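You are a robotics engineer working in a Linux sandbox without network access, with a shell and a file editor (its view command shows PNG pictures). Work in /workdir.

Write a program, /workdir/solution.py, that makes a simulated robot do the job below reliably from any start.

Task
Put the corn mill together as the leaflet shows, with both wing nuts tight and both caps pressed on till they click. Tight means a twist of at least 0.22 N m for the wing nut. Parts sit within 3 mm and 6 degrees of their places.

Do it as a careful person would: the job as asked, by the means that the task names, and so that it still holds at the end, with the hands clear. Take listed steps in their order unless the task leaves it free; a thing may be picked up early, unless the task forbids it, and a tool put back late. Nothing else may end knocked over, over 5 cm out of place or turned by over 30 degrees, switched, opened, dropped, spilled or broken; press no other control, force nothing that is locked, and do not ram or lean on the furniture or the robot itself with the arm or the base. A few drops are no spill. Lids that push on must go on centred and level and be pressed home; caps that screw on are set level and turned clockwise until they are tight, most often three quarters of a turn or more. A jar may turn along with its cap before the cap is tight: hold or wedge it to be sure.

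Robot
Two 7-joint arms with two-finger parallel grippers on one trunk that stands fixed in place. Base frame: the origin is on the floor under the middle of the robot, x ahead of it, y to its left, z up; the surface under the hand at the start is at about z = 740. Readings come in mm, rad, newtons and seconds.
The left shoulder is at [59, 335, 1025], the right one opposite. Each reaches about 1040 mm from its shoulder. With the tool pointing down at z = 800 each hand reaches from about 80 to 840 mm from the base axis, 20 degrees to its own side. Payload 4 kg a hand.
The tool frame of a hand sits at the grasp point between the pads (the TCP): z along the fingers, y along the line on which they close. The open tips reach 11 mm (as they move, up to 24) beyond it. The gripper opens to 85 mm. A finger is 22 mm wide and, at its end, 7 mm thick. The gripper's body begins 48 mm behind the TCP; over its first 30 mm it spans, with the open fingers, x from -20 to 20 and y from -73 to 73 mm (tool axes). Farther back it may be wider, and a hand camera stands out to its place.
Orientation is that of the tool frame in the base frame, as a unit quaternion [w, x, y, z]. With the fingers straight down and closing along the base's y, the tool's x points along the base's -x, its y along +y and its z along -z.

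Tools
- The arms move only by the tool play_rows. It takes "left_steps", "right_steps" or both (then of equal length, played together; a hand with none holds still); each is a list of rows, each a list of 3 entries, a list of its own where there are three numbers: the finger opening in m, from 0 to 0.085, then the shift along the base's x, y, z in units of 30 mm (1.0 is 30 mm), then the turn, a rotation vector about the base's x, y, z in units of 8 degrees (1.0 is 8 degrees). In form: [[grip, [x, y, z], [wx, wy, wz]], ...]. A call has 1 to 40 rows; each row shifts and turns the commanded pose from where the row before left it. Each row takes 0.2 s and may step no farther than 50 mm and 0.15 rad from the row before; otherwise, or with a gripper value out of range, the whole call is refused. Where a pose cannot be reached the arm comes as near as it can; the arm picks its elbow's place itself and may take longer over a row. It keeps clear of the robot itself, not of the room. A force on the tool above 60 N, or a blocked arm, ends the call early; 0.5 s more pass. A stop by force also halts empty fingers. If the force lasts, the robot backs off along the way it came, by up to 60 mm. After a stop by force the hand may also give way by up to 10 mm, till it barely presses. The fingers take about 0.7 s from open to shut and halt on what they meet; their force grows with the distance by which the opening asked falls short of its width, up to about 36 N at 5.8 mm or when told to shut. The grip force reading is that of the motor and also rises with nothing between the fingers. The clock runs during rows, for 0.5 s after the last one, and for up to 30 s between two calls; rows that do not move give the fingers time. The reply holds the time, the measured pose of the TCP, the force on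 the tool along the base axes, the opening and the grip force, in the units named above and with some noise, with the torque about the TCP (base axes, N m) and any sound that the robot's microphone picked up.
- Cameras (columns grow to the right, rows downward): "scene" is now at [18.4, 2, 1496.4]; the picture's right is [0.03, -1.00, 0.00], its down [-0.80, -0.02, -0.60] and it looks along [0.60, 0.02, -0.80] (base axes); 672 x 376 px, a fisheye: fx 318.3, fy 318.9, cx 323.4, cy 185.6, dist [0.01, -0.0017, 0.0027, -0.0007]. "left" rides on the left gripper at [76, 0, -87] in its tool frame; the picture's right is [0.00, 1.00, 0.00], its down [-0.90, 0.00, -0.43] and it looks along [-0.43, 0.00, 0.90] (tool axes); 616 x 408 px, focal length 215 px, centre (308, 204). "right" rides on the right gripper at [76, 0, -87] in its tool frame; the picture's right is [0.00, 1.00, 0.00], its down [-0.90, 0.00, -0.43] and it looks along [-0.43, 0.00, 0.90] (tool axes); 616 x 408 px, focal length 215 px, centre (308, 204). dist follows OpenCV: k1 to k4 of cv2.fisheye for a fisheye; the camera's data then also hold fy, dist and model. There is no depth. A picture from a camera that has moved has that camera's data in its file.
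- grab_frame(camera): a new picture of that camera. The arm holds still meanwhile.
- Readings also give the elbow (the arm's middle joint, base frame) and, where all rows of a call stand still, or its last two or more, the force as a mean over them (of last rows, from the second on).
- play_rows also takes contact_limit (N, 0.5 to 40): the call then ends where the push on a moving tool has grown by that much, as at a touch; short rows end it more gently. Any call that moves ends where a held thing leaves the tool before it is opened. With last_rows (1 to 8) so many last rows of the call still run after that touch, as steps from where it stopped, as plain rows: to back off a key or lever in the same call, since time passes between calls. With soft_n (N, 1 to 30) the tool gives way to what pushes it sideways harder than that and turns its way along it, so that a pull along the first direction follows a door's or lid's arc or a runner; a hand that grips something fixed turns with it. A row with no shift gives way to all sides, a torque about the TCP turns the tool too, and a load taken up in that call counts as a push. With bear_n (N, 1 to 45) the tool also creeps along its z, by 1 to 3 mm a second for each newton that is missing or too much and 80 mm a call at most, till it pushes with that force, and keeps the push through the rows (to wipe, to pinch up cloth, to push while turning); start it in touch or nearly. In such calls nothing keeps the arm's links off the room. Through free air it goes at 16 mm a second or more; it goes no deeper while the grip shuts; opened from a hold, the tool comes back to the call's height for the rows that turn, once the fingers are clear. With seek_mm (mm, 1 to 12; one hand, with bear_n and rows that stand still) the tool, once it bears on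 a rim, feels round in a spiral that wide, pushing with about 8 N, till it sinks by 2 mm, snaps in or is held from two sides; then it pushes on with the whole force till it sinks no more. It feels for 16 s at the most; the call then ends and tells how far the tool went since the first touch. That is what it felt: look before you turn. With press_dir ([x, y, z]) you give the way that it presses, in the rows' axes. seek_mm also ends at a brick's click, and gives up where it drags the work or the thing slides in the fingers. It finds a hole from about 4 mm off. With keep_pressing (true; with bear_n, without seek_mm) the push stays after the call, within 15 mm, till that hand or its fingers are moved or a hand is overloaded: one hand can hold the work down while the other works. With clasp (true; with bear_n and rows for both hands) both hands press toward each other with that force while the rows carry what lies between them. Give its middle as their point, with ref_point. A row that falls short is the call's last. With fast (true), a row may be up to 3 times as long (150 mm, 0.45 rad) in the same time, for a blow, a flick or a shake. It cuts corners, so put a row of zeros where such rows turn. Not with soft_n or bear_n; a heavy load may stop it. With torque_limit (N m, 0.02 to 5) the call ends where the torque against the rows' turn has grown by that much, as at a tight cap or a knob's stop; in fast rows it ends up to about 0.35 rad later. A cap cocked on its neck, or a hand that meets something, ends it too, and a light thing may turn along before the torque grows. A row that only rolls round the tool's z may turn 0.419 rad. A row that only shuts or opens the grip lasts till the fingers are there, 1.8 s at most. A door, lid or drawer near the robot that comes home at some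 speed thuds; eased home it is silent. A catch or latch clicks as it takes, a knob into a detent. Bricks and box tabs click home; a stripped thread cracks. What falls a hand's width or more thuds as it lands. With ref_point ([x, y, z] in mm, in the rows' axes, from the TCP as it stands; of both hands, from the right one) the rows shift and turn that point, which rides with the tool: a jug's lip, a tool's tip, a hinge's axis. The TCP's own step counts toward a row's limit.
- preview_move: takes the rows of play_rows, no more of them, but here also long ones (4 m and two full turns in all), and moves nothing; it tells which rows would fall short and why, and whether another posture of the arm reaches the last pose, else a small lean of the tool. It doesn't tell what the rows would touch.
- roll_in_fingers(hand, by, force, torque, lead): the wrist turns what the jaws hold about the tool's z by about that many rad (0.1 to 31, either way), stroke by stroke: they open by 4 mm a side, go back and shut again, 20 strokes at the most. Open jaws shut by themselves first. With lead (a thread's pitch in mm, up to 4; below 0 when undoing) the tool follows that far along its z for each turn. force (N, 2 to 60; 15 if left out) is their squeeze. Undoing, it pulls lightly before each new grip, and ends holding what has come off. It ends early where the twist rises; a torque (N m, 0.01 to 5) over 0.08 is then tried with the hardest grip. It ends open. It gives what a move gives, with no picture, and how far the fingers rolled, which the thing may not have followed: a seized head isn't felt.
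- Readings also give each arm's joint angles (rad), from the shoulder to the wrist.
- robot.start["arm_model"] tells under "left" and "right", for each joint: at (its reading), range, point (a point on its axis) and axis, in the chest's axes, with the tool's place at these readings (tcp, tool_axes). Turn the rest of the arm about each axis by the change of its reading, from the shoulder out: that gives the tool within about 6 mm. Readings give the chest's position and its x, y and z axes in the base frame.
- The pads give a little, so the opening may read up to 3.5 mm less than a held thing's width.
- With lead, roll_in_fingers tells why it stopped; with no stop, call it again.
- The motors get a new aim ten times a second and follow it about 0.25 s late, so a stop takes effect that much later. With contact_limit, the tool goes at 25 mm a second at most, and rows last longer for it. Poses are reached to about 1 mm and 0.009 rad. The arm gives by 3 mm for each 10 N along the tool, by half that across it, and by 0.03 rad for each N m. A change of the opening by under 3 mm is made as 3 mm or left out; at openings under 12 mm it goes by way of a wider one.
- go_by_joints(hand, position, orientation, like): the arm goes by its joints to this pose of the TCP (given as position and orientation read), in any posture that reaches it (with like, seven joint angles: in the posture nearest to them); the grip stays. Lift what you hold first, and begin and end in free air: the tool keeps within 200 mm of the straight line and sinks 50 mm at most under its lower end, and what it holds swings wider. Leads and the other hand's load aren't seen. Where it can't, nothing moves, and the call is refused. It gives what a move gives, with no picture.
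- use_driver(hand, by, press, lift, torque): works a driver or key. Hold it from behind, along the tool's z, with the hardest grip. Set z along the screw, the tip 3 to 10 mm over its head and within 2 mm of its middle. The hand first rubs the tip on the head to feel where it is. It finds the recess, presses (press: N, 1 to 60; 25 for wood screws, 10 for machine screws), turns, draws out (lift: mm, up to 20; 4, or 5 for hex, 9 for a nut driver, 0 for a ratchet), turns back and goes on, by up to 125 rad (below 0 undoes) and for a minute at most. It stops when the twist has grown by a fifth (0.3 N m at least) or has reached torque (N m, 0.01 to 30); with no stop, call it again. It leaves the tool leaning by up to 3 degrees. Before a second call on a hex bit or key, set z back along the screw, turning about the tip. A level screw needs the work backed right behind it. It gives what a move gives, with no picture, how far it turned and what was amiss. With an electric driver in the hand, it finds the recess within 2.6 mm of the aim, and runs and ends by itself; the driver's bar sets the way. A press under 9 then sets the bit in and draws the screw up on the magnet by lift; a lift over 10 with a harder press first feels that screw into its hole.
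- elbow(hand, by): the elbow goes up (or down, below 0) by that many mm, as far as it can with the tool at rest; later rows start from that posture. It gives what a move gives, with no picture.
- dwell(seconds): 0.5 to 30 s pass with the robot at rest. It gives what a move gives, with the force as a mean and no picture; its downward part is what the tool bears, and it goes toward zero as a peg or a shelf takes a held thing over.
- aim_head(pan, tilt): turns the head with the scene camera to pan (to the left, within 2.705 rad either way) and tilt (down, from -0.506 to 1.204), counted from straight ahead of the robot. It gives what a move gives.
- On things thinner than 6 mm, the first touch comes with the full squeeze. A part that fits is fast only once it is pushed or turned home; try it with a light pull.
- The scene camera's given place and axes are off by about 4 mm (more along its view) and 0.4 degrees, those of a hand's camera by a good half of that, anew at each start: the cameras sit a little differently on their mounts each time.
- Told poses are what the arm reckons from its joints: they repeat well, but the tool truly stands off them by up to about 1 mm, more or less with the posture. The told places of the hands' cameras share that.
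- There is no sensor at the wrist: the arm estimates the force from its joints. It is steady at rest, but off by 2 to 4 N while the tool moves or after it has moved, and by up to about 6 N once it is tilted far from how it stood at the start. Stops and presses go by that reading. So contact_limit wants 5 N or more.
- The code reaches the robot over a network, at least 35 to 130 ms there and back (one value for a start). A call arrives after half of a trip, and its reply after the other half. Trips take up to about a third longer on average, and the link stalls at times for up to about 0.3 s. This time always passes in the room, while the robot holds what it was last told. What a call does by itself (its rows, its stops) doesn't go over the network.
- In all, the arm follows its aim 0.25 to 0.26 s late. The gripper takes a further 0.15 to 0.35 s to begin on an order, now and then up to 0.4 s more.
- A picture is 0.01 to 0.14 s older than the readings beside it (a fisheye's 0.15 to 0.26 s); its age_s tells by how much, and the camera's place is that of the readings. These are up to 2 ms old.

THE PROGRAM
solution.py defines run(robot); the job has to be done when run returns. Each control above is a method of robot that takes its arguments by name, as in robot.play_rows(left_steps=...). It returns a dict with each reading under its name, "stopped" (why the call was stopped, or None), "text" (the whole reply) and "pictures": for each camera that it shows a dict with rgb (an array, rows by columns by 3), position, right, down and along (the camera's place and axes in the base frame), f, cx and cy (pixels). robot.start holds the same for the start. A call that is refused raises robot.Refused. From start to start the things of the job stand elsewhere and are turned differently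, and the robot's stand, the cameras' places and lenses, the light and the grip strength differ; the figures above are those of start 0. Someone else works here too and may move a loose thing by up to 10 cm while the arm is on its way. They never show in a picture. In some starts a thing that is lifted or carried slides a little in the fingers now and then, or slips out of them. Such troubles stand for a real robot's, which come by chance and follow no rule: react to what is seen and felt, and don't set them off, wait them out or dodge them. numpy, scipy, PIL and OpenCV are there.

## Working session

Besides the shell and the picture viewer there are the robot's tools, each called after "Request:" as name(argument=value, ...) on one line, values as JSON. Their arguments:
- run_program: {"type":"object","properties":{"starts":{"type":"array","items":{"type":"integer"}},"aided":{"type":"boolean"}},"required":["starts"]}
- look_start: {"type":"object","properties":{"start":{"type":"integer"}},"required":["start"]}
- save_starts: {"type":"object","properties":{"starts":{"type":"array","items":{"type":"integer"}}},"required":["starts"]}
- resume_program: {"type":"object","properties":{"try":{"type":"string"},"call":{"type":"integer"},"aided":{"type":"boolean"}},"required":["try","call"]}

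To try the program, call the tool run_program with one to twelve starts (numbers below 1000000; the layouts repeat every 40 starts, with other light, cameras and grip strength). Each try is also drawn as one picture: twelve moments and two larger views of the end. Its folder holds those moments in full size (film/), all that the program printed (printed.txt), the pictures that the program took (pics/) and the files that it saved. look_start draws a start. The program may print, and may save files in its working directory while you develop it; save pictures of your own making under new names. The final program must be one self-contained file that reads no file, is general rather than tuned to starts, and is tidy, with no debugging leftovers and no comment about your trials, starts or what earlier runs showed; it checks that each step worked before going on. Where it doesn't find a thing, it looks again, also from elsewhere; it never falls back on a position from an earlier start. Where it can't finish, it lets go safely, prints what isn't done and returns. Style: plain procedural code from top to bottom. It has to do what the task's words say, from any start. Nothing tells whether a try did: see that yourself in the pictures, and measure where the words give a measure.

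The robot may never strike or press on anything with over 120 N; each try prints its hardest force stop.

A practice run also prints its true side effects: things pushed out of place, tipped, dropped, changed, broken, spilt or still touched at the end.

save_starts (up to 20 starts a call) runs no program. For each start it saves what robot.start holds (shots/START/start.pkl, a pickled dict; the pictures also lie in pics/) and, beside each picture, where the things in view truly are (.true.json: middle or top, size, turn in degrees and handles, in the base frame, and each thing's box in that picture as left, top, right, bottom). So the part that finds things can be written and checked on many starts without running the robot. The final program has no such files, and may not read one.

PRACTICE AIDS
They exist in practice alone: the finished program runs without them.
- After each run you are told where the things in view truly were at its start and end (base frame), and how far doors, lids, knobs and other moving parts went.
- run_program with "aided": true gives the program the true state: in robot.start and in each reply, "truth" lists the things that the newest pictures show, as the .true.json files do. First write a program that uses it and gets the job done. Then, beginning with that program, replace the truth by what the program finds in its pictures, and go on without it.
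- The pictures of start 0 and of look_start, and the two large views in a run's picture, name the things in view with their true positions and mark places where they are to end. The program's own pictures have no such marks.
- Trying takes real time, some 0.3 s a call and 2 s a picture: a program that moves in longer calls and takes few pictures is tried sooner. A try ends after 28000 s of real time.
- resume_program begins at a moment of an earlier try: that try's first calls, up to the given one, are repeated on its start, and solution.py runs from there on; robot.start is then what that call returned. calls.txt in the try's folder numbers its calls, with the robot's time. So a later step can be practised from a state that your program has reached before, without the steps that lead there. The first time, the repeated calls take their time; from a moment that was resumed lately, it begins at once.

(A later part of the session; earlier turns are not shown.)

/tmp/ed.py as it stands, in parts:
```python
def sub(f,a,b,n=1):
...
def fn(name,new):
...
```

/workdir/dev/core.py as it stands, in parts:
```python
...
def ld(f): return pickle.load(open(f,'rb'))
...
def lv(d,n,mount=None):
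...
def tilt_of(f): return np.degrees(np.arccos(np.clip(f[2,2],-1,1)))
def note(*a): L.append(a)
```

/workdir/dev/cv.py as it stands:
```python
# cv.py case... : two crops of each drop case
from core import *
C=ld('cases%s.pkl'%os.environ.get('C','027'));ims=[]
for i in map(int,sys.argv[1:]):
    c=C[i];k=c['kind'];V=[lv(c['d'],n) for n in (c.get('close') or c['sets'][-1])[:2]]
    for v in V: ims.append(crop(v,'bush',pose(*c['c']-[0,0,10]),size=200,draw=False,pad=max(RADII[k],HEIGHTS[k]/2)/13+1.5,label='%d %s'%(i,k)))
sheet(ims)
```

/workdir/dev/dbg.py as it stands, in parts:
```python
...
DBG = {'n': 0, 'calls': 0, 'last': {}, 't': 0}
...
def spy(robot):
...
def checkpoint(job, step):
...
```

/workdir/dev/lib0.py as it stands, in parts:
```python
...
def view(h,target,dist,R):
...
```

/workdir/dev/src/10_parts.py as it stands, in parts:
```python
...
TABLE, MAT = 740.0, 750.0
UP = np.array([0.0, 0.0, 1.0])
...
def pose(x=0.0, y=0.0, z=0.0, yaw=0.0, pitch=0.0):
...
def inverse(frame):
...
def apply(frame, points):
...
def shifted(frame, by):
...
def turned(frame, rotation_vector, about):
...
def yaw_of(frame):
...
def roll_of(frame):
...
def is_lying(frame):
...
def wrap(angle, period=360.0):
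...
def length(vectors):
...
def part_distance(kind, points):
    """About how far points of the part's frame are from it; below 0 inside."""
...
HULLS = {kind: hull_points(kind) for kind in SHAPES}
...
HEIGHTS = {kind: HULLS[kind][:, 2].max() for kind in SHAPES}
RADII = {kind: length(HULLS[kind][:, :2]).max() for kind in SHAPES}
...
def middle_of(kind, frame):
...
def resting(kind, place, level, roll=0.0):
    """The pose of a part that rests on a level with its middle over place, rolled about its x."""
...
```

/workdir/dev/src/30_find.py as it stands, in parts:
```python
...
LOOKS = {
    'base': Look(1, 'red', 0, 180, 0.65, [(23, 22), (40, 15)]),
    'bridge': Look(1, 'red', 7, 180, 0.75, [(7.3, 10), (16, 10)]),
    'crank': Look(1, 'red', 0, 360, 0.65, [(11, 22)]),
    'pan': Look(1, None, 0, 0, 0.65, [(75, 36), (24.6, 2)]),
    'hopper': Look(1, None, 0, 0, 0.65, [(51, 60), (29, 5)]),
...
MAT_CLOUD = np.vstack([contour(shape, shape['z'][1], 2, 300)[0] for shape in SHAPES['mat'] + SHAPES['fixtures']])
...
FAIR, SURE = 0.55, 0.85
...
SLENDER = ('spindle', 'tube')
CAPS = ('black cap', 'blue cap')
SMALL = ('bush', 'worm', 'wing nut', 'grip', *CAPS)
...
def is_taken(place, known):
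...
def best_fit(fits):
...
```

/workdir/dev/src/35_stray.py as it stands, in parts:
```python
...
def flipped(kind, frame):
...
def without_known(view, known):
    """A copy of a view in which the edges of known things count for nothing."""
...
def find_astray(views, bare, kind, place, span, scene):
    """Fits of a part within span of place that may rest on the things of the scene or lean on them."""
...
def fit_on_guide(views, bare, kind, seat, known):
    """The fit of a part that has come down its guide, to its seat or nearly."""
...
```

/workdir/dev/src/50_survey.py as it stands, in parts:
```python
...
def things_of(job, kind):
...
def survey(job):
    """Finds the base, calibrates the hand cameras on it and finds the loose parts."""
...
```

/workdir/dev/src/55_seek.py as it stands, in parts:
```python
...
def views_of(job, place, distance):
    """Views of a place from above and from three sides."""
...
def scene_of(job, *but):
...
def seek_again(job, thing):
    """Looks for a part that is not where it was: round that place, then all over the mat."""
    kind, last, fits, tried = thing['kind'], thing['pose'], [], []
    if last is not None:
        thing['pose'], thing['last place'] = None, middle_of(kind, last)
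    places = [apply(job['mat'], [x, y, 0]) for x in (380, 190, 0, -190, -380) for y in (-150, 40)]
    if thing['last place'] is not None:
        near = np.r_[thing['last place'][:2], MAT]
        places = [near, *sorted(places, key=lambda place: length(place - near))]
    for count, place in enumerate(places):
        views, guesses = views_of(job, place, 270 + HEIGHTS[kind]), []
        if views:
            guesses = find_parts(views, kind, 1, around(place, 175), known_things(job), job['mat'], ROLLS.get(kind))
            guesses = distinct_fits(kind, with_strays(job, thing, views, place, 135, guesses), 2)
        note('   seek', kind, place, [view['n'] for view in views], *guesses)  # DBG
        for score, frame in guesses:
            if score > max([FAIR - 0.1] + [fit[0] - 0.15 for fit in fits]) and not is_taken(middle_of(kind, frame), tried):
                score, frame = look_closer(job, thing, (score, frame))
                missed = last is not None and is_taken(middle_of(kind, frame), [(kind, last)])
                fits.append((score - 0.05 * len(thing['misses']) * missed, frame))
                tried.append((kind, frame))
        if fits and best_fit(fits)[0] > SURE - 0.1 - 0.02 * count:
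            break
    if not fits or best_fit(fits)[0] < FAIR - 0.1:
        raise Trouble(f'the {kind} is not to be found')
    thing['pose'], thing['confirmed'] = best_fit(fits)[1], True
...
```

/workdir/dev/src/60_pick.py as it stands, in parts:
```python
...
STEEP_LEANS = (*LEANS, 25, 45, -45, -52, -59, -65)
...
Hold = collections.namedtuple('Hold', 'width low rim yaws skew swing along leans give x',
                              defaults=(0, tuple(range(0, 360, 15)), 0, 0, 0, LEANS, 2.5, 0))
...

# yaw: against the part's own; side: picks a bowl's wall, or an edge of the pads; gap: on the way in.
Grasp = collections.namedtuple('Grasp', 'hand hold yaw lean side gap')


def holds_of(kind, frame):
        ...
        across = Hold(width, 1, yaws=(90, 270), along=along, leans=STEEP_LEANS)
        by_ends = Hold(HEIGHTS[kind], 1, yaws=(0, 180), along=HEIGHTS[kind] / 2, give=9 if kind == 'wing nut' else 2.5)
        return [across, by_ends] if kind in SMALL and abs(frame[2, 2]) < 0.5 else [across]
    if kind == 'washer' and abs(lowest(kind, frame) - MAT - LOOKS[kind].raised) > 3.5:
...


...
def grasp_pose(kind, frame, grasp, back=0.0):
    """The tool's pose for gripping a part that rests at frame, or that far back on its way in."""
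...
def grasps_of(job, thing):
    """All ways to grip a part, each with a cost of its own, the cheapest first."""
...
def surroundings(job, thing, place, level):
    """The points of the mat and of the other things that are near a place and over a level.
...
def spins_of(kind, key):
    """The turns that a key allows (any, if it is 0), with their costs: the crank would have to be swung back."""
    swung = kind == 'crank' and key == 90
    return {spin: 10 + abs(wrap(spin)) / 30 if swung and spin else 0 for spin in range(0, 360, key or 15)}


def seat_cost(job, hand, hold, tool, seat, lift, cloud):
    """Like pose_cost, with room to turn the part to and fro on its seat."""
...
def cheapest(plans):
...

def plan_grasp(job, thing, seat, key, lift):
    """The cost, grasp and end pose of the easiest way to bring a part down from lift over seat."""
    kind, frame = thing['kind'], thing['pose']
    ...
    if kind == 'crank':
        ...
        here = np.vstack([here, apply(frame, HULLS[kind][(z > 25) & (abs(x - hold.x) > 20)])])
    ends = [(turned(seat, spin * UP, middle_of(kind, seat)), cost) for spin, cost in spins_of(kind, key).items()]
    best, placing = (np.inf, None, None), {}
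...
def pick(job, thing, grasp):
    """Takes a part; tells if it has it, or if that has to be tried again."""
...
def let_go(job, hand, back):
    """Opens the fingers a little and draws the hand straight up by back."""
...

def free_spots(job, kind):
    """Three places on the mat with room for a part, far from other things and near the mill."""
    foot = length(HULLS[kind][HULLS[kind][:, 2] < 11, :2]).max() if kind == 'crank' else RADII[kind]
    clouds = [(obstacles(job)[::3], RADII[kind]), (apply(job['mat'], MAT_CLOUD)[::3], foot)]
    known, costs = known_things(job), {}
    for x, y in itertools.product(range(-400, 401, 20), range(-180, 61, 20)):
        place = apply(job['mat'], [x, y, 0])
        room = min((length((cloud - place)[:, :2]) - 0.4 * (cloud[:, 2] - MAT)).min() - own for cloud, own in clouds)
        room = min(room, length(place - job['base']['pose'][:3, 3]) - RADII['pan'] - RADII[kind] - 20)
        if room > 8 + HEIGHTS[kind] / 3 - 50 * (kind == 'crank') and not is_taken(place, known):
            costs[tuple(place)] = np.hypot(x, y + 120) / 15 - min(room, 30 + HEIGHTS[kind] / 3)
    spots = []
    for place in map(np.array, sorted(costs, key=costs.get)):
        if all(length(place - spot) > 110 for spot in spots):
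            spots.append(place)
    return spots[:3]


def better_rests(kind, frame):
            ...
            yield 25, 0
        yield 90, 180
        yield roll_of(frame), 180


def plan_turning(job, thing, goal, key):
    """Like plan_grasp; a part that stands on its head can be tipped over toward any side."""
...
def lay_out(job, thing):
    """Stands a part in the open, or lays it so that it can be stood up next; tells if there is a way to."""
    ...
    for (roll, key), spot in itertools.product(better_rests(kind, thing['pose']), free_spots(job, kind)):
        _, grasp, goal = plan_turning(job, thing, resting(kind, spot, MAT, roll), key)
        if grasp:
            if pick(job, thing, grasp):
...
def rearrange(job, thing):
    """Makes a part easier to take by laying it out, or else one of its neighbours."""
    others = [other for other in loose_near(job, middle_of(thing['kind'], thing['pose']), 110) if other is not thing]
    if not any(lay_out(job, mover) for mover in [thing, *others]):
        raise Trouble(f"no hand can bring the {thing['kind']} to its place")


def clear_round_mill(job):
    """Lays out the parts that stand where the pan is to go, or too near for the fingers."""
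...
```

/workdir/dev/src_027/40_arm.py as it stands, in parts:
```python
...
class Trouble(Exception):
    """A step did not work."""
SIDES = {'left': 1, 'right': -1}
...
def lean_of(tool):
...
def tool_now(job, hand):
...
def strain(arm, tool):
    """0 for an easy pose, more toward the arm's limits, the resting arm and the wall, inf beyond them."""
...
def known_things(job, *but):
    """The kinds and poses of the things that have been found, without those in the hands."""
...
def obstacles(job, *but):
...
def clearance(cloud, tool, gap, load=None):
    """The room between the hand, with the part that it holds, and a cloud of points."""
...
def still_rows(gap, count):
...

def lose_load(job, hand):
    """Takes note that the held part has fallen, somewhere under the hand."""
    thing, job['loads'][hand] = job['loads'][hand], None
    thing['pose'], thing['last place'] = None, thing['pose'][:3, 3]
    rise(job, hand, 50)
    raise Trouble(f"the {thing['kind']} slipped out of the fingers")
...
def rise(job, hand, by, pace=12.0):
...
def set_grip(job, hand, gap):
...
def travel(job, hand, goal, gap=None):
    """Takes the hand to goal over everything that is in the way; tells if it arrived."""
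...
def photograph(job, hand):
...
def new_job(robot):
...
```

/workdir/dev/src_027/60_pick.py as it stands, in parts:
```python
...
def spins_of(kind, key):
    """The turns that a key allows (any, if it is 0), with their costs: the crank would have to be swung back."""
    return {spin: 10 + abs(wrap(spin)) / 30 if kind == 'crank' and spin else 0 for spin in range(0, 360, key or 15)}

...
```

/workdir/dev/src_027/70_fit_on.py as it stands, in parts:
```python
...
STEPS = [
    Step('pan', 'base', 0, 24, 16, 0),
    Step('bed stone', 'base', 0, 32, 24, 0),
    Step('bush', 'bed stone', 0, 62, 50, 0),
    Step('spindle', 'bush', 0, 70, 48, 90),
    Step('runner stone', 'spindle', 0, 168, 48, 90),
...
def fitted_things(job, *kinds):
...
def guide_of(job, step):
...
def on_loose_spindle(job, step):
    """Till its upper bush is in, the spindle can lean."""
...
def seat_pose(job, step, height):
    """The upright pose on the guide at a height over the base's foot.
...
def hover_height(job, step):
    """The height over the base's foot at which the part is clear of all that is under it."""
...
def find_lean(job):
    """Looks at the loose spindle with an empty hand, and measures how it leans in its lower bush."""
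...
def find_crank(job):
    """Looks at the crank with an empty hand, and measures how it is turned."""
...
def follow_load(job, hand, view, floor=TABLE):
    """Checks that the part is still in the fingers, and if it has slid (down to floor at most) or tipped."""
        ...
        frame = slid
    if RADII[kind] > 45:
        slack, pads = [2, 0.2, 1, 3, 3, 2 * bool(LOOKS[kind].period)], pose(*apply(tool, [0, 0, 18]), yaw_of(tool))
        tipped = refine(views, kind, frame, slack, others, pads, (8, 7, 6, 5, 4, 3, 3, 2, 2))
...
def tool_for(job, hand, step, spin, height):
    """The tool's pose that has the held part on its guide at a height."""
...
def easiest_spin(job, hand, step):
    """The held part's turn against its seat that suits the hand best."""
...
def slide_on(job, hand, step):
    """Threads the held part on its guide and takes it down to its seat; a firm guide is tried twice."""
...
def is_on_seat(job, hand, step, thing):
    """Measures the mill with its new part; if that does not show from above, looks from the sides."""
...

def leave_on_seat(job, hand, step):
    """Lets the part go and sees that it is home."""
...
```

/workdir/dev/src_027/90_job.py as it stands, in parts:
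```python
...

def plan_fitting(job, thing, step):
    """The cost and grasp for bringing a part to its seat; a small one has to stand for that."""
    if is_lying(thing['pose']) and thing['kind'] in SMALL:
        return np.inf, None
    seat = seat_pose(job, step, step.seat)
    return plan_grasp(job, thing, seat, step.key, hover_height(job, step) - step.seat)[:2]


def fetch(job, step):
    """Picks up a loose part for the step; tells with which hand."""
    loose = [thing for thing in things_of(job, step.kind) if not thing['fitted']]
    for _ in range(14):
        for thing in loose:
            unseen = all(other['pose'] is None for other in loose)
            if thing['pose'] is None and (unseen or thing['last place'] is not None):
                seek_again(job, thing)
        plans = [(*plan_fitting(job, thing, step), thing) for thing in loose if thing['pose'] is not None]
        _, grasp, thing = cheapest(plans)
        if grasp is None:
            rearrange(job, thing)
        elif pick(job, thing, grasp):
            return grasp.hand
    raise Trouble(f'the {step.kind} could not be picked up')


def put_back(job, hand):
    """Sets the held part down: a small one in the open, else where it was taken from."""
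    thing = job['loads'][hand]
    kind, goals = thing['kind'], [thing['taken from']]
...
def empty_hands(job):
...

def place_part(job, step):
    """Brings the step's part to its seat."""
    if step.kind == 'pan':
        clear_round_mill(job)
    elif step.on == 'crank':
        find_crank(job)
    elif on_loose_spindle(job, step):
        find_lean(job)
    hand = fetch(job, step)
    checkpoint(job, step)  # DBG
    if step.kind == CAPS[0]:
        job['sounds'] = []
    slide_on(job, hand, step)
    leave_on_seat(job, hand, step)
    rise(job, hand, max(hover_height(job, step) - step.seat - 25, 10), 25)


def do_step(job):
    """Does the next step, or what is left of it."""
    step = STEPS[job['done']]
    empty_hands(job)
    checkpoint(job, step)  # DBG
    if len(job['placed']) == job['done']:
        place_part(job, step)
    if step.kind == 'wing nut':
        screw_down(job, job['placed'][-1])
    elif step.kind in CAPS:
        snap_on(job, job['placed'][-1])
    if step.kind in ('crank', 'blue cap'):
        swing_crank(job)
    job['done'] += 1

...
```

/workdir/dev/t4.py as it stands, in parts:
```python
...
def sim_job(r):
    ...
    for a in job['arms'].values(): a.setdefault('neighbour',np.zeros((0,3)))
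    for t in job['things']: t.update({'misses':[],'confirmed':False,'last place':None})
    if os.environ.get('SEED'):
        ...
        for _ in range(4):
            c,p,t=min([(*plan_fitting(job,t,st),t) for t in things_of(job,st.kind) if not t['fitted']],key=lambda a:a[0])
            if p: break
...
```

```bash
cd /workdir/dev; export OMP_NUM_THREADS=1; python3 - <<'E'
from ed import *
sub('60',"""    swung = kind == 'crank' and key == 90
    return {spin: 10 + abs(wrap(spin)) / 30 if swung and spin else 0 for spin in range(0, 360, key or 15)}""",
"""    return {spin: 10 + abs(wrap(spin)) / 30 if kind == 'crank' and spin else 0 for spin in range(0, 360, key or 15)}""")
sub('60','''def plan_grasp(job, thing, seat, key, lift):
    """The cost, grasp and end pose of the easiest way to bring a part down from lift over seat."""''',
'''def plan_grasp(job, thing, seat, spins, lift):
    """The cost, grasp and end pose of the easiest way to bring a part down from lift over seat, at one of the spins."""''')
sub('60',"for spin, cost in spins_of(kind, key).items()]","for spin, cost in spins.items()]")
fn('free_spots','''
def free_spots(job, kind):
    """Three places on the mat with room for a part, far from other things and near the mill."""
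    reach, foot = (45, 0) if kind == 'crank' else (RADII[kind], RADII[kind])
    clouds = [(obstacles(job)[::3], reach), (apply(job['mat'], MAT_CLOUD)[::3], foot)]
    known, costs = known_things(job), {}
    for x, y in itertools.product(range(-400, 401, 20), range(-180, 61, 20)):
        place = apply(job['mat'], [x, y, 0])
        room = min((length((cloud - place)[:, :2]) - 0.4 * (cloud[:, 2] - MAT)).min() - own for cloud, own in clouds)
        room = min(room, length(place - job['base']['pose'][:3, 3]) - RADII['pan'] - reach - 20)
        if room > 8 + HEIGHTS[kind] / 3 and not is_taken(place, known):
            costs[tuple(place)] = np.hypot(x, y + 120) / 15 - min(room, 30 + HEIGHTS[kind] / 3)
    spots = []
    for place in map(np.array, sorted(costs, key=costs.get)):
        if all(length(place - spot) > 110 for spot in spots):
            spots.append(place)
    return spots[:3]
''')
fn('plan_turning','''
def plan_turning(job, thing, goal, spins, lift):
    """Like plan_grasp; a part on its head can be tipped toward any side, a lying one with two like ends either way."""
    kind, frame, plans = thing['kind'], thing['pose'], []
    on_head = frame[2, 2] < -0.95 and goal[2, 2] < 0.5 and not LOOKS[kind].period
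    frames = [frame @ pose(yaw=turn) for turn in range(0, 360, 30 if on_head else 360)]
    if kind in TWO_ENDED and frame[2, 2] < 0.2:
        frames.append(flipped(kind, frame))
    for thing['pose'] in frames:
        plans.append((*plan_grasp(job, thing, goal, spins, lift), thing['pose']))
    *plan, thing['pose'] = cheapest(plans)
    return plan


def free_spins(job, thing, goal, key):
    """Like spins_of, for a part that is put down at goal and has to keep clear of the others."""
    kind, cloud = thing['kind'], obstacles(job, thing)
    ends = {spin: turned(goal, spin * UP, middle_of(kind, goal)) for spin in spins_of(kind, key)}
    return {spin: 0 for spin, end in ends.items() if part_distance(kind, apply(inverse(end), cloud)).min() > 10}
''')
sub('60',"""        _, grasp, goal = plan_turning(job, thing, resting(kind, spot, MAT, roll), key)
""","""        goal = resting(kind, spot, MAT, roll)
        _, grasp, goal = plan_turning(job, thing, goal, free_spins(job, thing, goal, key), 50)
""")
sub('60',"""        yield 90, 180
        yield roll_of(frame), 180
""","""        yield 90, 180
        yield roll_of(frame), 180
""")
sub('60',"""    if not any(lay_out(job, mover) for mover in [thing, *others]):
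""","""    if not any(lay_out(job, mover) for mover in [thing, *others]):
        lose_sight(thing)
""")
sub('40','''def lose_load(job, hand):''','''def lose_sight(thing):
    """Takes note that a part has to be looked for again, first where it last was."""
    thing.update({'pose': None, 'fitted': False, 'last place': middle_of(thing['kind'], thing['pose'])})


def lose_load(job, hand):''')
sub('40',"""    thing['pose'], thing['last place'] = None, thing['pose'][:3, 3]
""","""    lose_sight(thing)
""")
sub('55',"""        thing['pose'], thing['last place'] = None, middle_of(kind, last)
""","""        lose_sight(thing)
""")
sub('70',"    if RADII[kind] > 45:\n","    if RADII[kind] > 45 or kind in SLENDER and thing['hold'].along:\n")
fn('leave_on_seat','''
def count_as_fitted(job, step, thing):
    """Gives a part the pose of its seat; a loose spindle stands as the part on it does."""
    guide = guide_of(job, step)
    frame = pose(*seat_pose(job, step, step.seat)[:3, 3], yaw_of(thing['pose']))
    if step.on == 'crank':
        frame[:3, :3] = guide['pose'][:3, :3]
    if on_loose_spindle(job, step):
        driver = frame if step.kind == 'runner stone' else guide['pose']
        guide['pose'] = pose(*frame[:2, 3], guide['pose'][2, 3], yaw_of(driver))
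    thing['pose'], thing['fitted'] = frame, True


def has_fallen_home(thing):
    """If a part that slipped out of the fingers is seen to sit on its seat."""
    if thing['pose'] is None:
        return False
    kind, off = thing['kind'], (thing['pose'] - thing['seat'])[:3, 3]
    aside, high, lean = (2, 2, 2.5) if RADII[kind] > 45 else (3, 5, 12)
    return length(off[:2]) < aside and abs(off[2]) < high and thing['pose'][2, 2] > np.cos(np.radians(lean))


def leave_on_seat(job, hand, step):
    """Lets the part go and sees that it is home."""
    thing = job['loads'][hand]
    count_as_fitted(job, step, thing)
    let_go(job, hand, 25)
    if not is_on_seat(job, hand, step, thing):
        lose_sight(thing)
        raise Trouble(f'the {step.kind} is not on its seat')
    rise(job, hand, max(hover_height(job, step) - step.seat - 25, 10), 25)
''')
fn('plan_fitting','''
def plan_fitting(job, thing, step):
    """The cost and grasp for bringing a part to its seat; a small one and the crank have to stand for that."""
    if is_lying(thing['pose']) and step.kind in (*SMALL, 'crank'):
        return np.inf, None
    seat, lift = seat_pose(job, step, step.seat), hover_height(job, step) - step.seat
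    return plan_turning(job, thing, seat, spins_of(step.kind, step.key), lift)[:2]
''')
fn('fetch','''
def fetch(job, step):
    """Picks up a loose part for the step; tells which and with which hand, or with None if it has fallen home."""
    loose = [thing for thing in things_of(job, step.kind) if not thing['fitted']]
    for _ in range(14):
        for thing in loose:
            thing['seat'] = seat_pose(job, step, step.seat)
            unseen = all(other['pose'] is None for other in loose)
            if thing['pose'] is None and (unseen or thing['last place'] is not None):
                seek_again(job, thing)
            if has_fallen_home(thing):
                return thing, None
        plans = [(*plan_fitting(job, thing, step), thing) for thing in loose if thing['pose'] is not None]
        _, grasp, thing = cheapest([plan for plan in plans if plan[2]['last place'] is not None] or plans)
        if grasp is None:
            rearrange(job, thing)
        elif pick(job, thing, grasp):
            return thing, grasp.hand
    raise Trouble(f'the {step.kind} could not be picked up')
''')
fn('place_part','''
def place_part(job, step):
    """Brings the step's part to its seat."""
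    if step.kind == 'pan':
        clear_round_mill(job)
    elif step.kind == CAPS[0]:
        job['sounds'] = []
    elif step.on == 'crank':
        find_crank(job)
    elif on_loose_spindle(job, step):
        find_lean(job)
    thing, hand = fetch(job, step)
    checkpoint(job, step)  # DBG
    if hand:
        slide_on(job, hand, step)
        leave_on_seat(job, hand, step)
    else:
        count_as_fitted(job, step, thing)
    job['placed'].append(thing)


def check_last_part(job):
    """After a mishap in fastening a part, sees whether it is still on its seat."""
    thing = job['placed'][-1]
    kind, scene = thing['kind'], scene_of(job, thing)
    views = views_of(job, middle_of(kind, thing['pose']), 180)
    bare = [without_known(view, scene) for view in views]
    note('   last part', [view['n'] for view in views], *fit_on_guide(views, bare, kind, shifted(thing['pose'], -8 * UP), scene[2:]))  # DBG
    if views and fit_on_guide(views, bare, kind, shifted(thing['pose'], -8 * UP), scene[2:])[0] < FAIR - 0.1:
        lose_sight(job['placed'].pop())
''')
sub('90',"""    if len(job['placed']) == job['done']:
""","""    if len(job['placed']) > job['done'] and step.kind != 'crank':
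        check_last_part(job)
    if len(job['placed']) == job['done']:
""")
E
cat > t_drop.py <<'E'
import time, traceback
DROP = {'at': None, 't0': None, 'cpu': 0}
plain_ask, plain_seek = ask, seek_again
TRUE_NAMES = {'pan': 'masa pan', 'bed stone': 'furrowed bed stone', 'bush': 'bronze bush', 'spindle': 'steel spindle', 'worm': 'feed worm', 'hopper': 'corn hopper', 'tube': 'spacer tube', 'bridge': 'bridge bar', 'crank': 'crank arm', 'grip': 'wooden crank grip', 'black cap': 'black spindle cap', 'blue cap': 'blue grip cap'}


def ask(job, control, **a):
    hand = 'left' if 'left_steps' in a else 'right'
    if control == 'play_rows' and job['loads'][hand] and DROP['at'] is not None:
        now = DBG['t'] + time.process_time() - DROP['cpu']
        DROP['t0'] = DROP['t0'] or now
        rows, k = a[hand + '_steps'], max(int((DROP['t0'] + DROP['at'] - now) / 0.2), 0)
        if k < len(rows):
            thing = job['loads'][hand]
            wide = min(thing['hold'].width + 14, 85) / 1000
            plain_ask(job, control, **{hand + '_steps': rows[:k] + [[wide, r[1], r[2]] for r in rows[k:k + 3]] + still_rows(wide * 1000, 2)})
            note('DROP', thing['kind'], round(DROP['at'], 1), middle_of(thing['kind'], inverse(job['base']['pose']) @ tool_now(job, hand) @ thing['held']), 'view', DBG['n'])
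            DROP.update(at=None, t0=None)
            job['reply']['stopped'] = 'the held thing left the tool'
            return job['reply']
    reply = plain_ask(job, control, **a)
    DROP['cpu'] = time.process_time()
    if control == 'grab_frame':
        DROP.setdefault('truth', []).extend(reply.get('truth') or [])
    return reply


def true_state(job, thing):
    kind = thing['kind']
    twins = [middle_of(kind, t['pose']) for t in things_of(job, kind) if t is not thing and t['pose'] is not None]
    for t in DROP.get('truth', [])[::-1]:
        if t['name'] == TRUE_NAMES.get(kind, kind) and all(length(np.array(t['centre']) - p) > 9 for p in twins):
            return t


def seek_again(job, thing):
    kind, first = thing['kind'], DBG['n']
    DROP.update(truth=[])
    try:
        plain_seek(job, thing)
    finally:
        t = true_state(job, thing)
        f = thing['pose']
        if not t:
            note('RESULT', kind, 'unseen', f is not None and (middle_of(kind, inverse(job['base']['pose']) @ f).round(), round(tilt_of(f))), 'views', DBG['n'] - first)
        else:
            c = np.array(t['centre'])
            tilts = [t['tilt']] + [180 - t['tilt']] * (kind in TWO_ENDED)
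            word = 'MISSED' if f is None else 'good' if length(true_middle(kind, f) - c) < 4 and min(abs(tilt_of(f) - np.array(tilts))) < 12 else 'WRONG'
            note('RESULT', kind, word, apply(inverse(job['base']['pose']), c).round(), 'tilt', t['tilt'], 'views', DBG['n'] - first)


def true_middle(kind, frame):
    return apply(frame, (HULLS[kind].max(0) + HULLS[kind].min(0)) / 2)


def virtual_step(job, step):
    step = step._replace(on='base', x=step.x if step.on == 'base' else 0, seat=max(step.seat, 100), mouth=max(step.mouth, 100))
    loose = [t for t in things_of(job, step.kind) if not t['fitted'] and t['pose'] is not None and not t.get('used')]
    if not loose:
        return
    thing = loose[0]; thing['used'] = True
    for _ in range(7):
        try:
            if thing['pose'] is None:
                seek_again(job, thing)
            _, grasp = plan_fitting(job, thing, step)
            if grasp is None:
                rearrange(job, thing)
            elif pick(job, thing, grasp):
                hand = grasp.hand
                travel(job, hand, tool_for(job, hand, step, easiest_spin(job, hand, step), hover_height(job, step)))
                if DROP['at'] is not None:
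                    DROP['at'] = 0.01; set_grip(job, hand, 0.0)
                follow_load(job, hand, photograph(job, hand))
                t = true_state(job, thing)
                note('VIRTUAL OK', step.kind, t and ((np.array(t['centre']) - true_middle(step.kind, thing['pose'])).round(1), t['tilt']))
                return
        except Trouble as trouble:
            note('TROUBLE', trouble)
            checkpoint(job, step)
            if 'slipped' not in str(trouble):
                return


def run(robot):
    robot = spy(robot); job = new_job(robot)
    rng = np.random.default_rng(int(abs(sum(robot.start['left_position'])) * 10) + SEED)
    survey(job)
    real = REAL
    for i, step in enumerate(STEPS):
        DROP.update(at=rng.uniform(*WHEN) if rng.random() < CHANCE.get(step.kind, CHANCE[None]) else None, t0=None)
        try:
            if real:
                for tries in range(4):
                    try:
                        do_step(job); break
                    except Trouble as trouble:
                        note('TROUBLE', trouble, photograph(job, job['at work'])['n'])
                        if tries > 1 and 'slipped' not in str(trouble) or 'found' in str(trouble): break
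                if job['done'] == i:
                    note('GIVE UP', i); real = False
            elif DROP['at']:
                note('== step', i, step.kind, 'virtual call', DBG['calls'])
                job['done'] = i
                virtual_step(job, step)
        except Exception:
            note(traceback.format_exc()); real = False
        DROP['at'] = None
        try:
            empty_hands(job)
        except Exception:
            note(traceback.format_exc())
            for hand in SIDES:
                if job['loads'][hand]: let_go(job, hand, 50)
    print('END', real)
SEED, REAL, WHEN = 2, True, (0.5, 4.5)
CHANCE = {None: 0.1, 'washer': 0.7, 'spindle': 1, 'crank': 1, 'bush': 0.4, 'worm': 0.6, 'grip': 0.6}
E
sed -i "s/'misses':\[\],/'misses':[],'seat':None,/" t4.py
python3 t4.py $(ls /workdir/runs | grep ^027 | head -2)
cat > t16.py <<'E'
# offline planning for the drop cases
from core import *
import core
C=ld('cases027.pkl')
for i in map(int,sys.argv[1:]):
    c=C[i];V=[lv(c['d'],n) for n in c.get('close') or c['sets'][-1]];t0=time.time();k=c['kind']
    job=ld(c['d']+'/ck0.pkl')[0];job['things']=V[0]['things'];scene=scene_of(job);B=[without_known(v,scene) for v in V]
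    t=[t for t in things_of(job,k) if t['pose'] is None][0];t['misses']=[]
    st=[s for s in STEPS if s.kind==k][len(fitted_things(job,k))]
    if not fitted_things(job,st.on): st=st._replace(on='base',x=0)
    s,t['pose']=best_fit(find_astray(V,B,k,c['c'],25,scene)+[fit_on_guide(V,B,k,seat_pose(job,st,st.seat),scene[2:])]);out=['%.2f tilt %d/%d'%(s,tilt_of(t['pose']),c['tilt'])]
    def pk(job,t,g): out.append('[%s %s lean %d'%(t['kind'][:5],g.hand[0],g.lean));job['_']=t;job['_g']=inverse(t['pose'])@grasp_pose(t['kind'],t['pose'],g);return True
    def sd(job,h,goal): job['_']['pose']=goal;out.append('-> %d roll %d]'%(lean_of(goal@job['_g']),roll_of(goal)))
    core.pick=pk;core.set_down=sd
    for _ in range(4):
        cost,p=plan_fitting(job,t,st)
        if p: break
        try: rearrange(job,t)
        except Trouble: break
    print(i,k,c['rel'],*out,p and '%s %d cost %.1f'%(p.hand,p.lean,cost),'%ds'%(time.time()-t0),flush=True)
E
python3 t16.py 1 29 30 31 32 42 46 47 > /tmp/a 2>&1 & python3 t16.py 51 54 55 57 58 60 62 65 19 21 100 26 27 > /tmp/b 2>&1; wait; cat /tmp/a /tmp/b
```

```text
027_start10 [572.  56.] runne:r-38/6 worm:r30/7 hoppe:r30/8 wing :r-20/7 0 [wing  r lean 0 -> 0 roll 90] [wing  l lean 25 -> -65 roll 0] 0 0 0 23 s
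027_start12 [501.  -9.] runne:l38/6 worm:l30/8 hoppe:l-30/8 washe:l-10/6 0 0 0 0 22 s
1 bed stone [-1.  0. 52.] 0.85 tilt 2/3 left 0 cost 2.2 2s
29 crank [-204.  117.   14.] 0.77 tilt 15/169 left -10 cost 6.7 18s
30 crank [ 167. -122.   15.] 0.80 tilt 92/90 [crank r lean 30 -> 29 roll -92] [crank l lean 38 -> -54 roll 0] left 0 cost 2.4 21s
31 crank [208. -82.  12.] 0.85 tilt 89/90 [worm l lean 10 -> 10 roll 0] [black l lean 10 -> 10 roll 0] [crank l lean 38 -> -51 roll 0] left 10 cost 2.4 34s
32 crank [ 192. -176.   14.] 0.79 tilt 89/90 [crank l lean 25 -> -64 roll 0] left 10 cost 4.0 20s
42 hopper [ 11. -16. 110.] 0.71 tilt 15/18 left 0 cost 3.7 6s
46 hopper [-28. -61.  60.] 0.44 tilt 54/78 right 0 cost 4.2 5s
47 pan [-268.   49.   37.] 1.19 tilt 15/16 left 0 cost 3.7 2s
51 pan [ 0. -6. 40.] 1.03 tilt 5/6 left 10 cost 4.4 1s
54 runner stone [-1. -5. 67.] 0.78 tilt 1/0 left 0 cost 2.0 6s
55 runner stone [-360. -161.   19.] 1.04 tilt 0/0 right -38 cost 6.8 4s
57 spindle [ 87. 122.  -4.] 0.97 tilt 91/91 [spind l lean 0 -> -1 roll 90] left -59 cost 13.1 2s
58 spindle [155. -42.   6.] 0.77 tilt 92/91 [crank l lean 20 -> 20 roll 0] right 38 cost 21.6 11s
60 spindle [156.  12.  15.] 1.14 tilt 103/100 [crank l lean 20 -> 20 roll 0] [tube r lean 0 -> 0 roll 0] None 8s
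62 tube [126.  25.  35.] 0.69 tilt 64/63 [crank l lean 20 -> 20 roll 0] [tube l lean -20 -> -20 roll 0] None 7s
65 tube [-43. -42.  57.] 0.50 tilt 84/81 left 30 cost 5.9 4s
19 bush [ 8. 34. 58.] 0.95 tilt 175/180 [bush r lean 45 -> -48 roll 90] [bush r lean 30 -> -60 roll 0] left 0 cost 1.8 6s
21 bush [-60.  20.  54.] 0.66 tilt 32/134 [bush l lean 0 -> 0 roll 0] None 14s
100 worm [-17. -85.  11.] 0.41 tilt 41/90 [bush l lean 0 -> 0 roll 0] None 9s
26 bush [  74. -108.   10.] 0.61 tilt 35/70 left -10 cost 7.7 4s
27 bush [  83. -122.   10.] 0.81 tilt 178/180 [bush l lean 30 -> -60 roll 90] [bush r lean 25 -> -65 roll 0] left 0 cost 3.4 9s
```

```bash
cd /workdir/dev; export OMP_NUM_THREADS=1; cat > t15.py <<'E'
from core import *
for r in ('027_start10','027_start12','027_start17','027_start7'):
    job=ld('/workdir/runs/%s/ck0.pkl'%r)[0]
    for st in STEPS[:3]:
        t=things_of(job,st.kind)[0];t['pose']=seat_pose(job,st,st.seat);t['fitted']=True
    st=STEPS[3];t=things_of(job,'spindle')[0];seat=seat_pose(job,st,st.seat);f=resting('spindle',np.array([500,0,0]),MAT,90)
    print(r,job['base']['pose'][:2,3].round())
    for along in (62,80):
      h=Hold(9.8,1,yaws=(90,270),along=along);cl=surroundings(job,t,seat[:3,3],seat[2,3]);o=[]
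      for yaw,lean in itertools.product((90,270),STEEP_LEANS):
        best=(np.inf,)
        for hand,spin in itertools.product(SIDES,range(0,360,30)):
            g=Grasp(hand,h,yaw,lean,0,30);fin=seat@pose(yaw=spin)@inverse(f)@grasp_pose('spindle',f,g)
            c=seat_cost(job,hand,h,fin,seat,42,cl)
            if c<best[0]: best=(round(c,1),hand[0],spin,round(lean_of(fin)),round(strain(job['arms'][hand],fin),1))
        if best[0]<99: o.append('%d:%s'%(lean,'/'.join(map(str,best))))
      print('  ',along,*o)
E
python3 t15.py; python3 cv.py 29 60 62
```

```text
027_start10 [572.  56.]
   62 30:1.5/r/150/-60/0.0 38:1.2/r/180/-52/0.5 25:1.5/r/150/-65/0.0 45:0.7/r/180/-45/0.0 -45:0.7/r/180/45/0.0 -52:0.6/r/180/38/0.0 -59:0.6/r/180/31/0.0 -65:0.6/r/180/25/0.0
   80 30:1.4/r/150/-60/0.0 38:0.5/r/180/-52/0.1 25:1.4/r/150/-65/0.0 45:0.4/r/180/-45/0.0 -45:0.4/r/180/45/0.0 -52:0.3/r/180/38/0.0 -59:0.4/r/180/31/0.0 -65:0.4/r/180/25/0.0
027_start12 [501.  -9.]
   62 30:1.5/r/150/-60/0.0 38:1.5/l/210/-52/0.0 25:1.7/r/150/-65/0.2 45:1.5/l/210/-45/0.0 -45:1.5/l/210/45/0.0 -52:0.8/r/180/38/0.3 -59:1.0/r/180/31/0.4 -65:0.7/r/0/25/0.0
   80 30:1.5/r/150/-60/0.0 38:1.5/l/210/-52/0.0 25:1.6/r/150/-65/0.2 45:1.5/l/210/-45/0.0 -45:1.5/l/210/45/0.0 -52:0.5/r/180/38/0.2 -59:0.6/l/60/31/0.0 -65:0.5/r/300/25/0.0
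027_start17 [509.  41.]
   62 30:1.5/l/210/-60/0.0 38:1.5/l/210/-52/0.0 25:1.6/l/210/-65/0.1 45:0.7/r/180/-45/0.0 -45:0.7/r/180/45/0.0 -52:0.6/r/180/38/0.0 -59:0.6/r/180/31/0.0 -65:0.6/r/180/25/0.0
   80 30:1.4/l/210/-60/0.0 38:1.0/r/180/-52/0.7 25:1.4/l/210/-65/0.0 45:0.4/r/180/-45/0.0 -45:0.4/r/180/45/0.0 -52:0.3/r/180/38/0.0 -59:0.4/r/180/31/0.0 -65:0.4/r/180/25/0.0
027_start7 [525.  87.]
   62 30:1.7/l/210/-60/0.2 38:0.8/r/180/-52/0.1 25:2.3/l/210/-65/0.8 45:0.7/r/180/-45/0.0 -45:0.7/r/180/45/0.0 -52:0.6/r/180/38/0.0 -59:0.6/r/180/31/0.0 -65:0.6/r/180/25/0.0
   80 30:1.5/l/210/-60/0.0 38:0.4/r/180/-52/0.0 25:1.9/l/210/-65/0.5 45:0.4/r/180/-45/0.0 -45:0.4/r/180/45/0.0 -52:0.3/r/180/38/0.0 -59:0.4/r/180/31/0.0 -65:0.4/r/180/25/0.0
```

View /tmp/m.png

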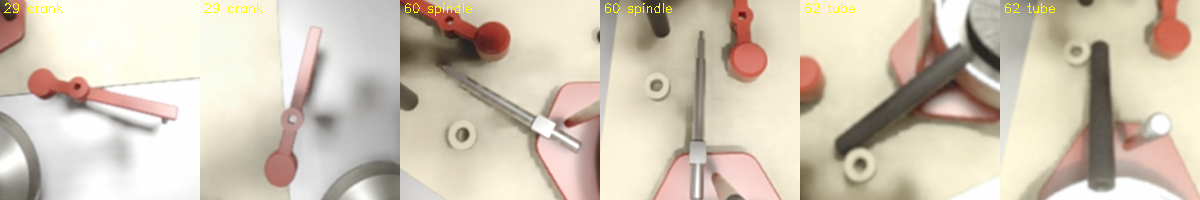

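```bash
cd /workdir/dev; export OMP_NUM_THREADS=1; python3 - <<'E'
from ed import *
sub('60',"""        by_ends = Hold(HEIGHTS[kind], 1, yaws=(0, 180), along=HEIGHTS[kind] / 2, give=9 if kind == 'wing nut' else 2.5)
""","""        if kind in SLENDER:
            return [across, *(across._replace(along=along, leans=SPARE_LEANS) for along in SPARE_GRIPS[kind])]
        by_ends = Hold(HEIGHTS[kind], 1, yaws=(0, 180), along=HEIGHTS[kind] / 2, give=9 if kind == 'wing nut' else 2.5)
""")
sub('60',"""

# yaw: against the part's own;""","""
# These only serve to lay a part out in the open.
SPARE_GRIPS, SPARE_LEANS = {'tube': (61, 25), 'spindle': (100, 9)}, (0, 10, -10, 20, -20, -30, -38)

# yaw: against the part's own;""")
E
python3 t16.py 58 60 > /tmp/a 2>&1 & python3 t16.py 62 63 > /tmp/b 2>&1; wait; cat /tmp/a /tmp/b; python3 build.py t_drop.py
```

```text
58 spindle [155. -42.   6.] 0.77 tilt 92/91 [spind l lean -20 -> -17 roll 90] left -52 cost 13.7 9s
60 spindle [156.  12.  15.] 1.14 tilt 103/100 [crank l lean 20 -> 20 roll 0] [tube r lean 0 -> 0 roll 0] None 8s
62 tube [126.  25.  35.] 0.69 tilt 64/63 left 0 cost 15.1 4s
63 tube [124.  20.  36.] 0.86 tilt 60/62 left 0 cost 15.8 4s
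2735 lines
```

```bash
cd /workdir/dev; export OMP_NUM_THREADS=1; cat > t15.py <<'E'
from core import *
c=ld('cases027.pkl')[60];V=[lv(c['d'],n) for n in c.get('close')];k=c['kind']
job=ld(c['d']+'/ck0.pkl')[0];job['things']=V[0]['things'];scene=scene_of(job);B=[without_known(v,scene) for v in V]
t=things_of(job,k)[0];t['misses']=[];s,t['pose']=best_fit(find_astray(V,B,k,c['c'],25,scene))
print(inverse(job['mat'])@t['pose'],[apply(inverse(job['mat']),s).round() for s in free_spots(job,k)])
cl=surroundings(job,t,t['pose'][:3,3],MAT+1);n=0;best={}
for cost,g in grasps_of(job,t):
    tool=grasp_pose(k,t['pose'],g);room=min(clearance(cl,shifted(tool,up*UP),gap) for gap in (9.8,g.gap) for up in (0,25,60))
    if strain(job['arms'][g.hand],tool)<99: best[g.hold.along]=max(best.get(g.hold.along,(-99,)),(round(room,1),g.hand,g.yaw,g.lean))
print(best)
print([(kk,apply(inverse(job['mat']),f[:3,3]).round()[:2].tolist()) for kk,f in known_things(job,t) if length(f[:3,3]-c['c'])<170])
E
python3 t15.py
```

```text
[[ 0.04  0.23  0.97 88.38]
 [ 1.   -0.01 -0.04 15.28]
 [ 0.    0.97 -0.23 32.81]
 [ 0.    0.    0.    1.  ]] [array([-340.,  -20.,    0.])]
{62: (np.float64(5.5), 'right', 90, 10), 100: (np.float64(1.4), 'right', 90, -10), 9: (np.float64(-3.8), 'left', 90, -38)}
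[('base', [0.0, -0.0]), ('crank', [235.0, -30.0]), ('tube', [285.0, 50.0]), ('tube', [230.0, 50.0]), ('black cap', [94.0, -98.0])]
```

```bash
cd /workdir/dev; export OMP_NUM_THREADS=1; python3 - <<'E'
from ed import *
sub('60',"if room > 8 + HEIGHTS[kind] / 3 and not is_taken(place, known):","if room > 8 + min(HEIGHTS[kind] / 3, 20) and not is_taken(place, known):")
sub('60',"    return spots[:3]\n","    return spots[:4]\n")
sub('60','"""Three places on the mat','"""Four places on the mat')
sub('60',"""    kind, cloud = thing['kind'], obstacles(job, thing)
""","""    kind, cloud = thing['kind'], surroundings(job, thing, goal[:3, 3], TABLE)
""")
sub('60',"apply(inverse(end), cloud)).min() > 10}","apply(inverse(end), cloud)).min() > 7}")
E
python3 t16.py 58 60 56 57 > /tmp/a 2>&1 & python3 t16.py 30 31 32 > /tmp/b 2>&1; wait; cat /tmp/a /tmp/b; python3 build.py t_drop.py
```

```text
58 spindle [155. -42.   6.] 0.77 tilt 92/91 [spind l lean -20 -> -17 roll 90] left -52 cost 13.7 10s
60 spindle [156.  12.  15.] 1.14 tilt 103/100 [spind r lean 10 -> -3 roll 90] right 45 cost 9.8 7s
56 spindle [108.  70.   2.] 0.84 tilt 101/97 None 6s
57 spindle [ 87. 122.  -4.] 0.97 tilt 91/91 [spind l lean 0 -> -1 roll 90] left -59 cost 13.1 2s
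30 crank [ 167. -122.   15.] 0.80 tilt 92/90 [spind l lean 0 -> 0 roll 90] None 20s
31 crank [208. -82.  12.] 0.85 tilt 89/90 [worm l lean 10 -> 10 roll 0] [black l lean 10 -> 10 roll 0] [crank l lean 38 -> -51 roll 0] left 10 cost 2.4 34s
32 crank [ 192. -176.   14.] 0.79 tilt 89/90 [crank l lean 25 -> -64 roll 0] left 10 cost 4.0 20s
2735 lines
```

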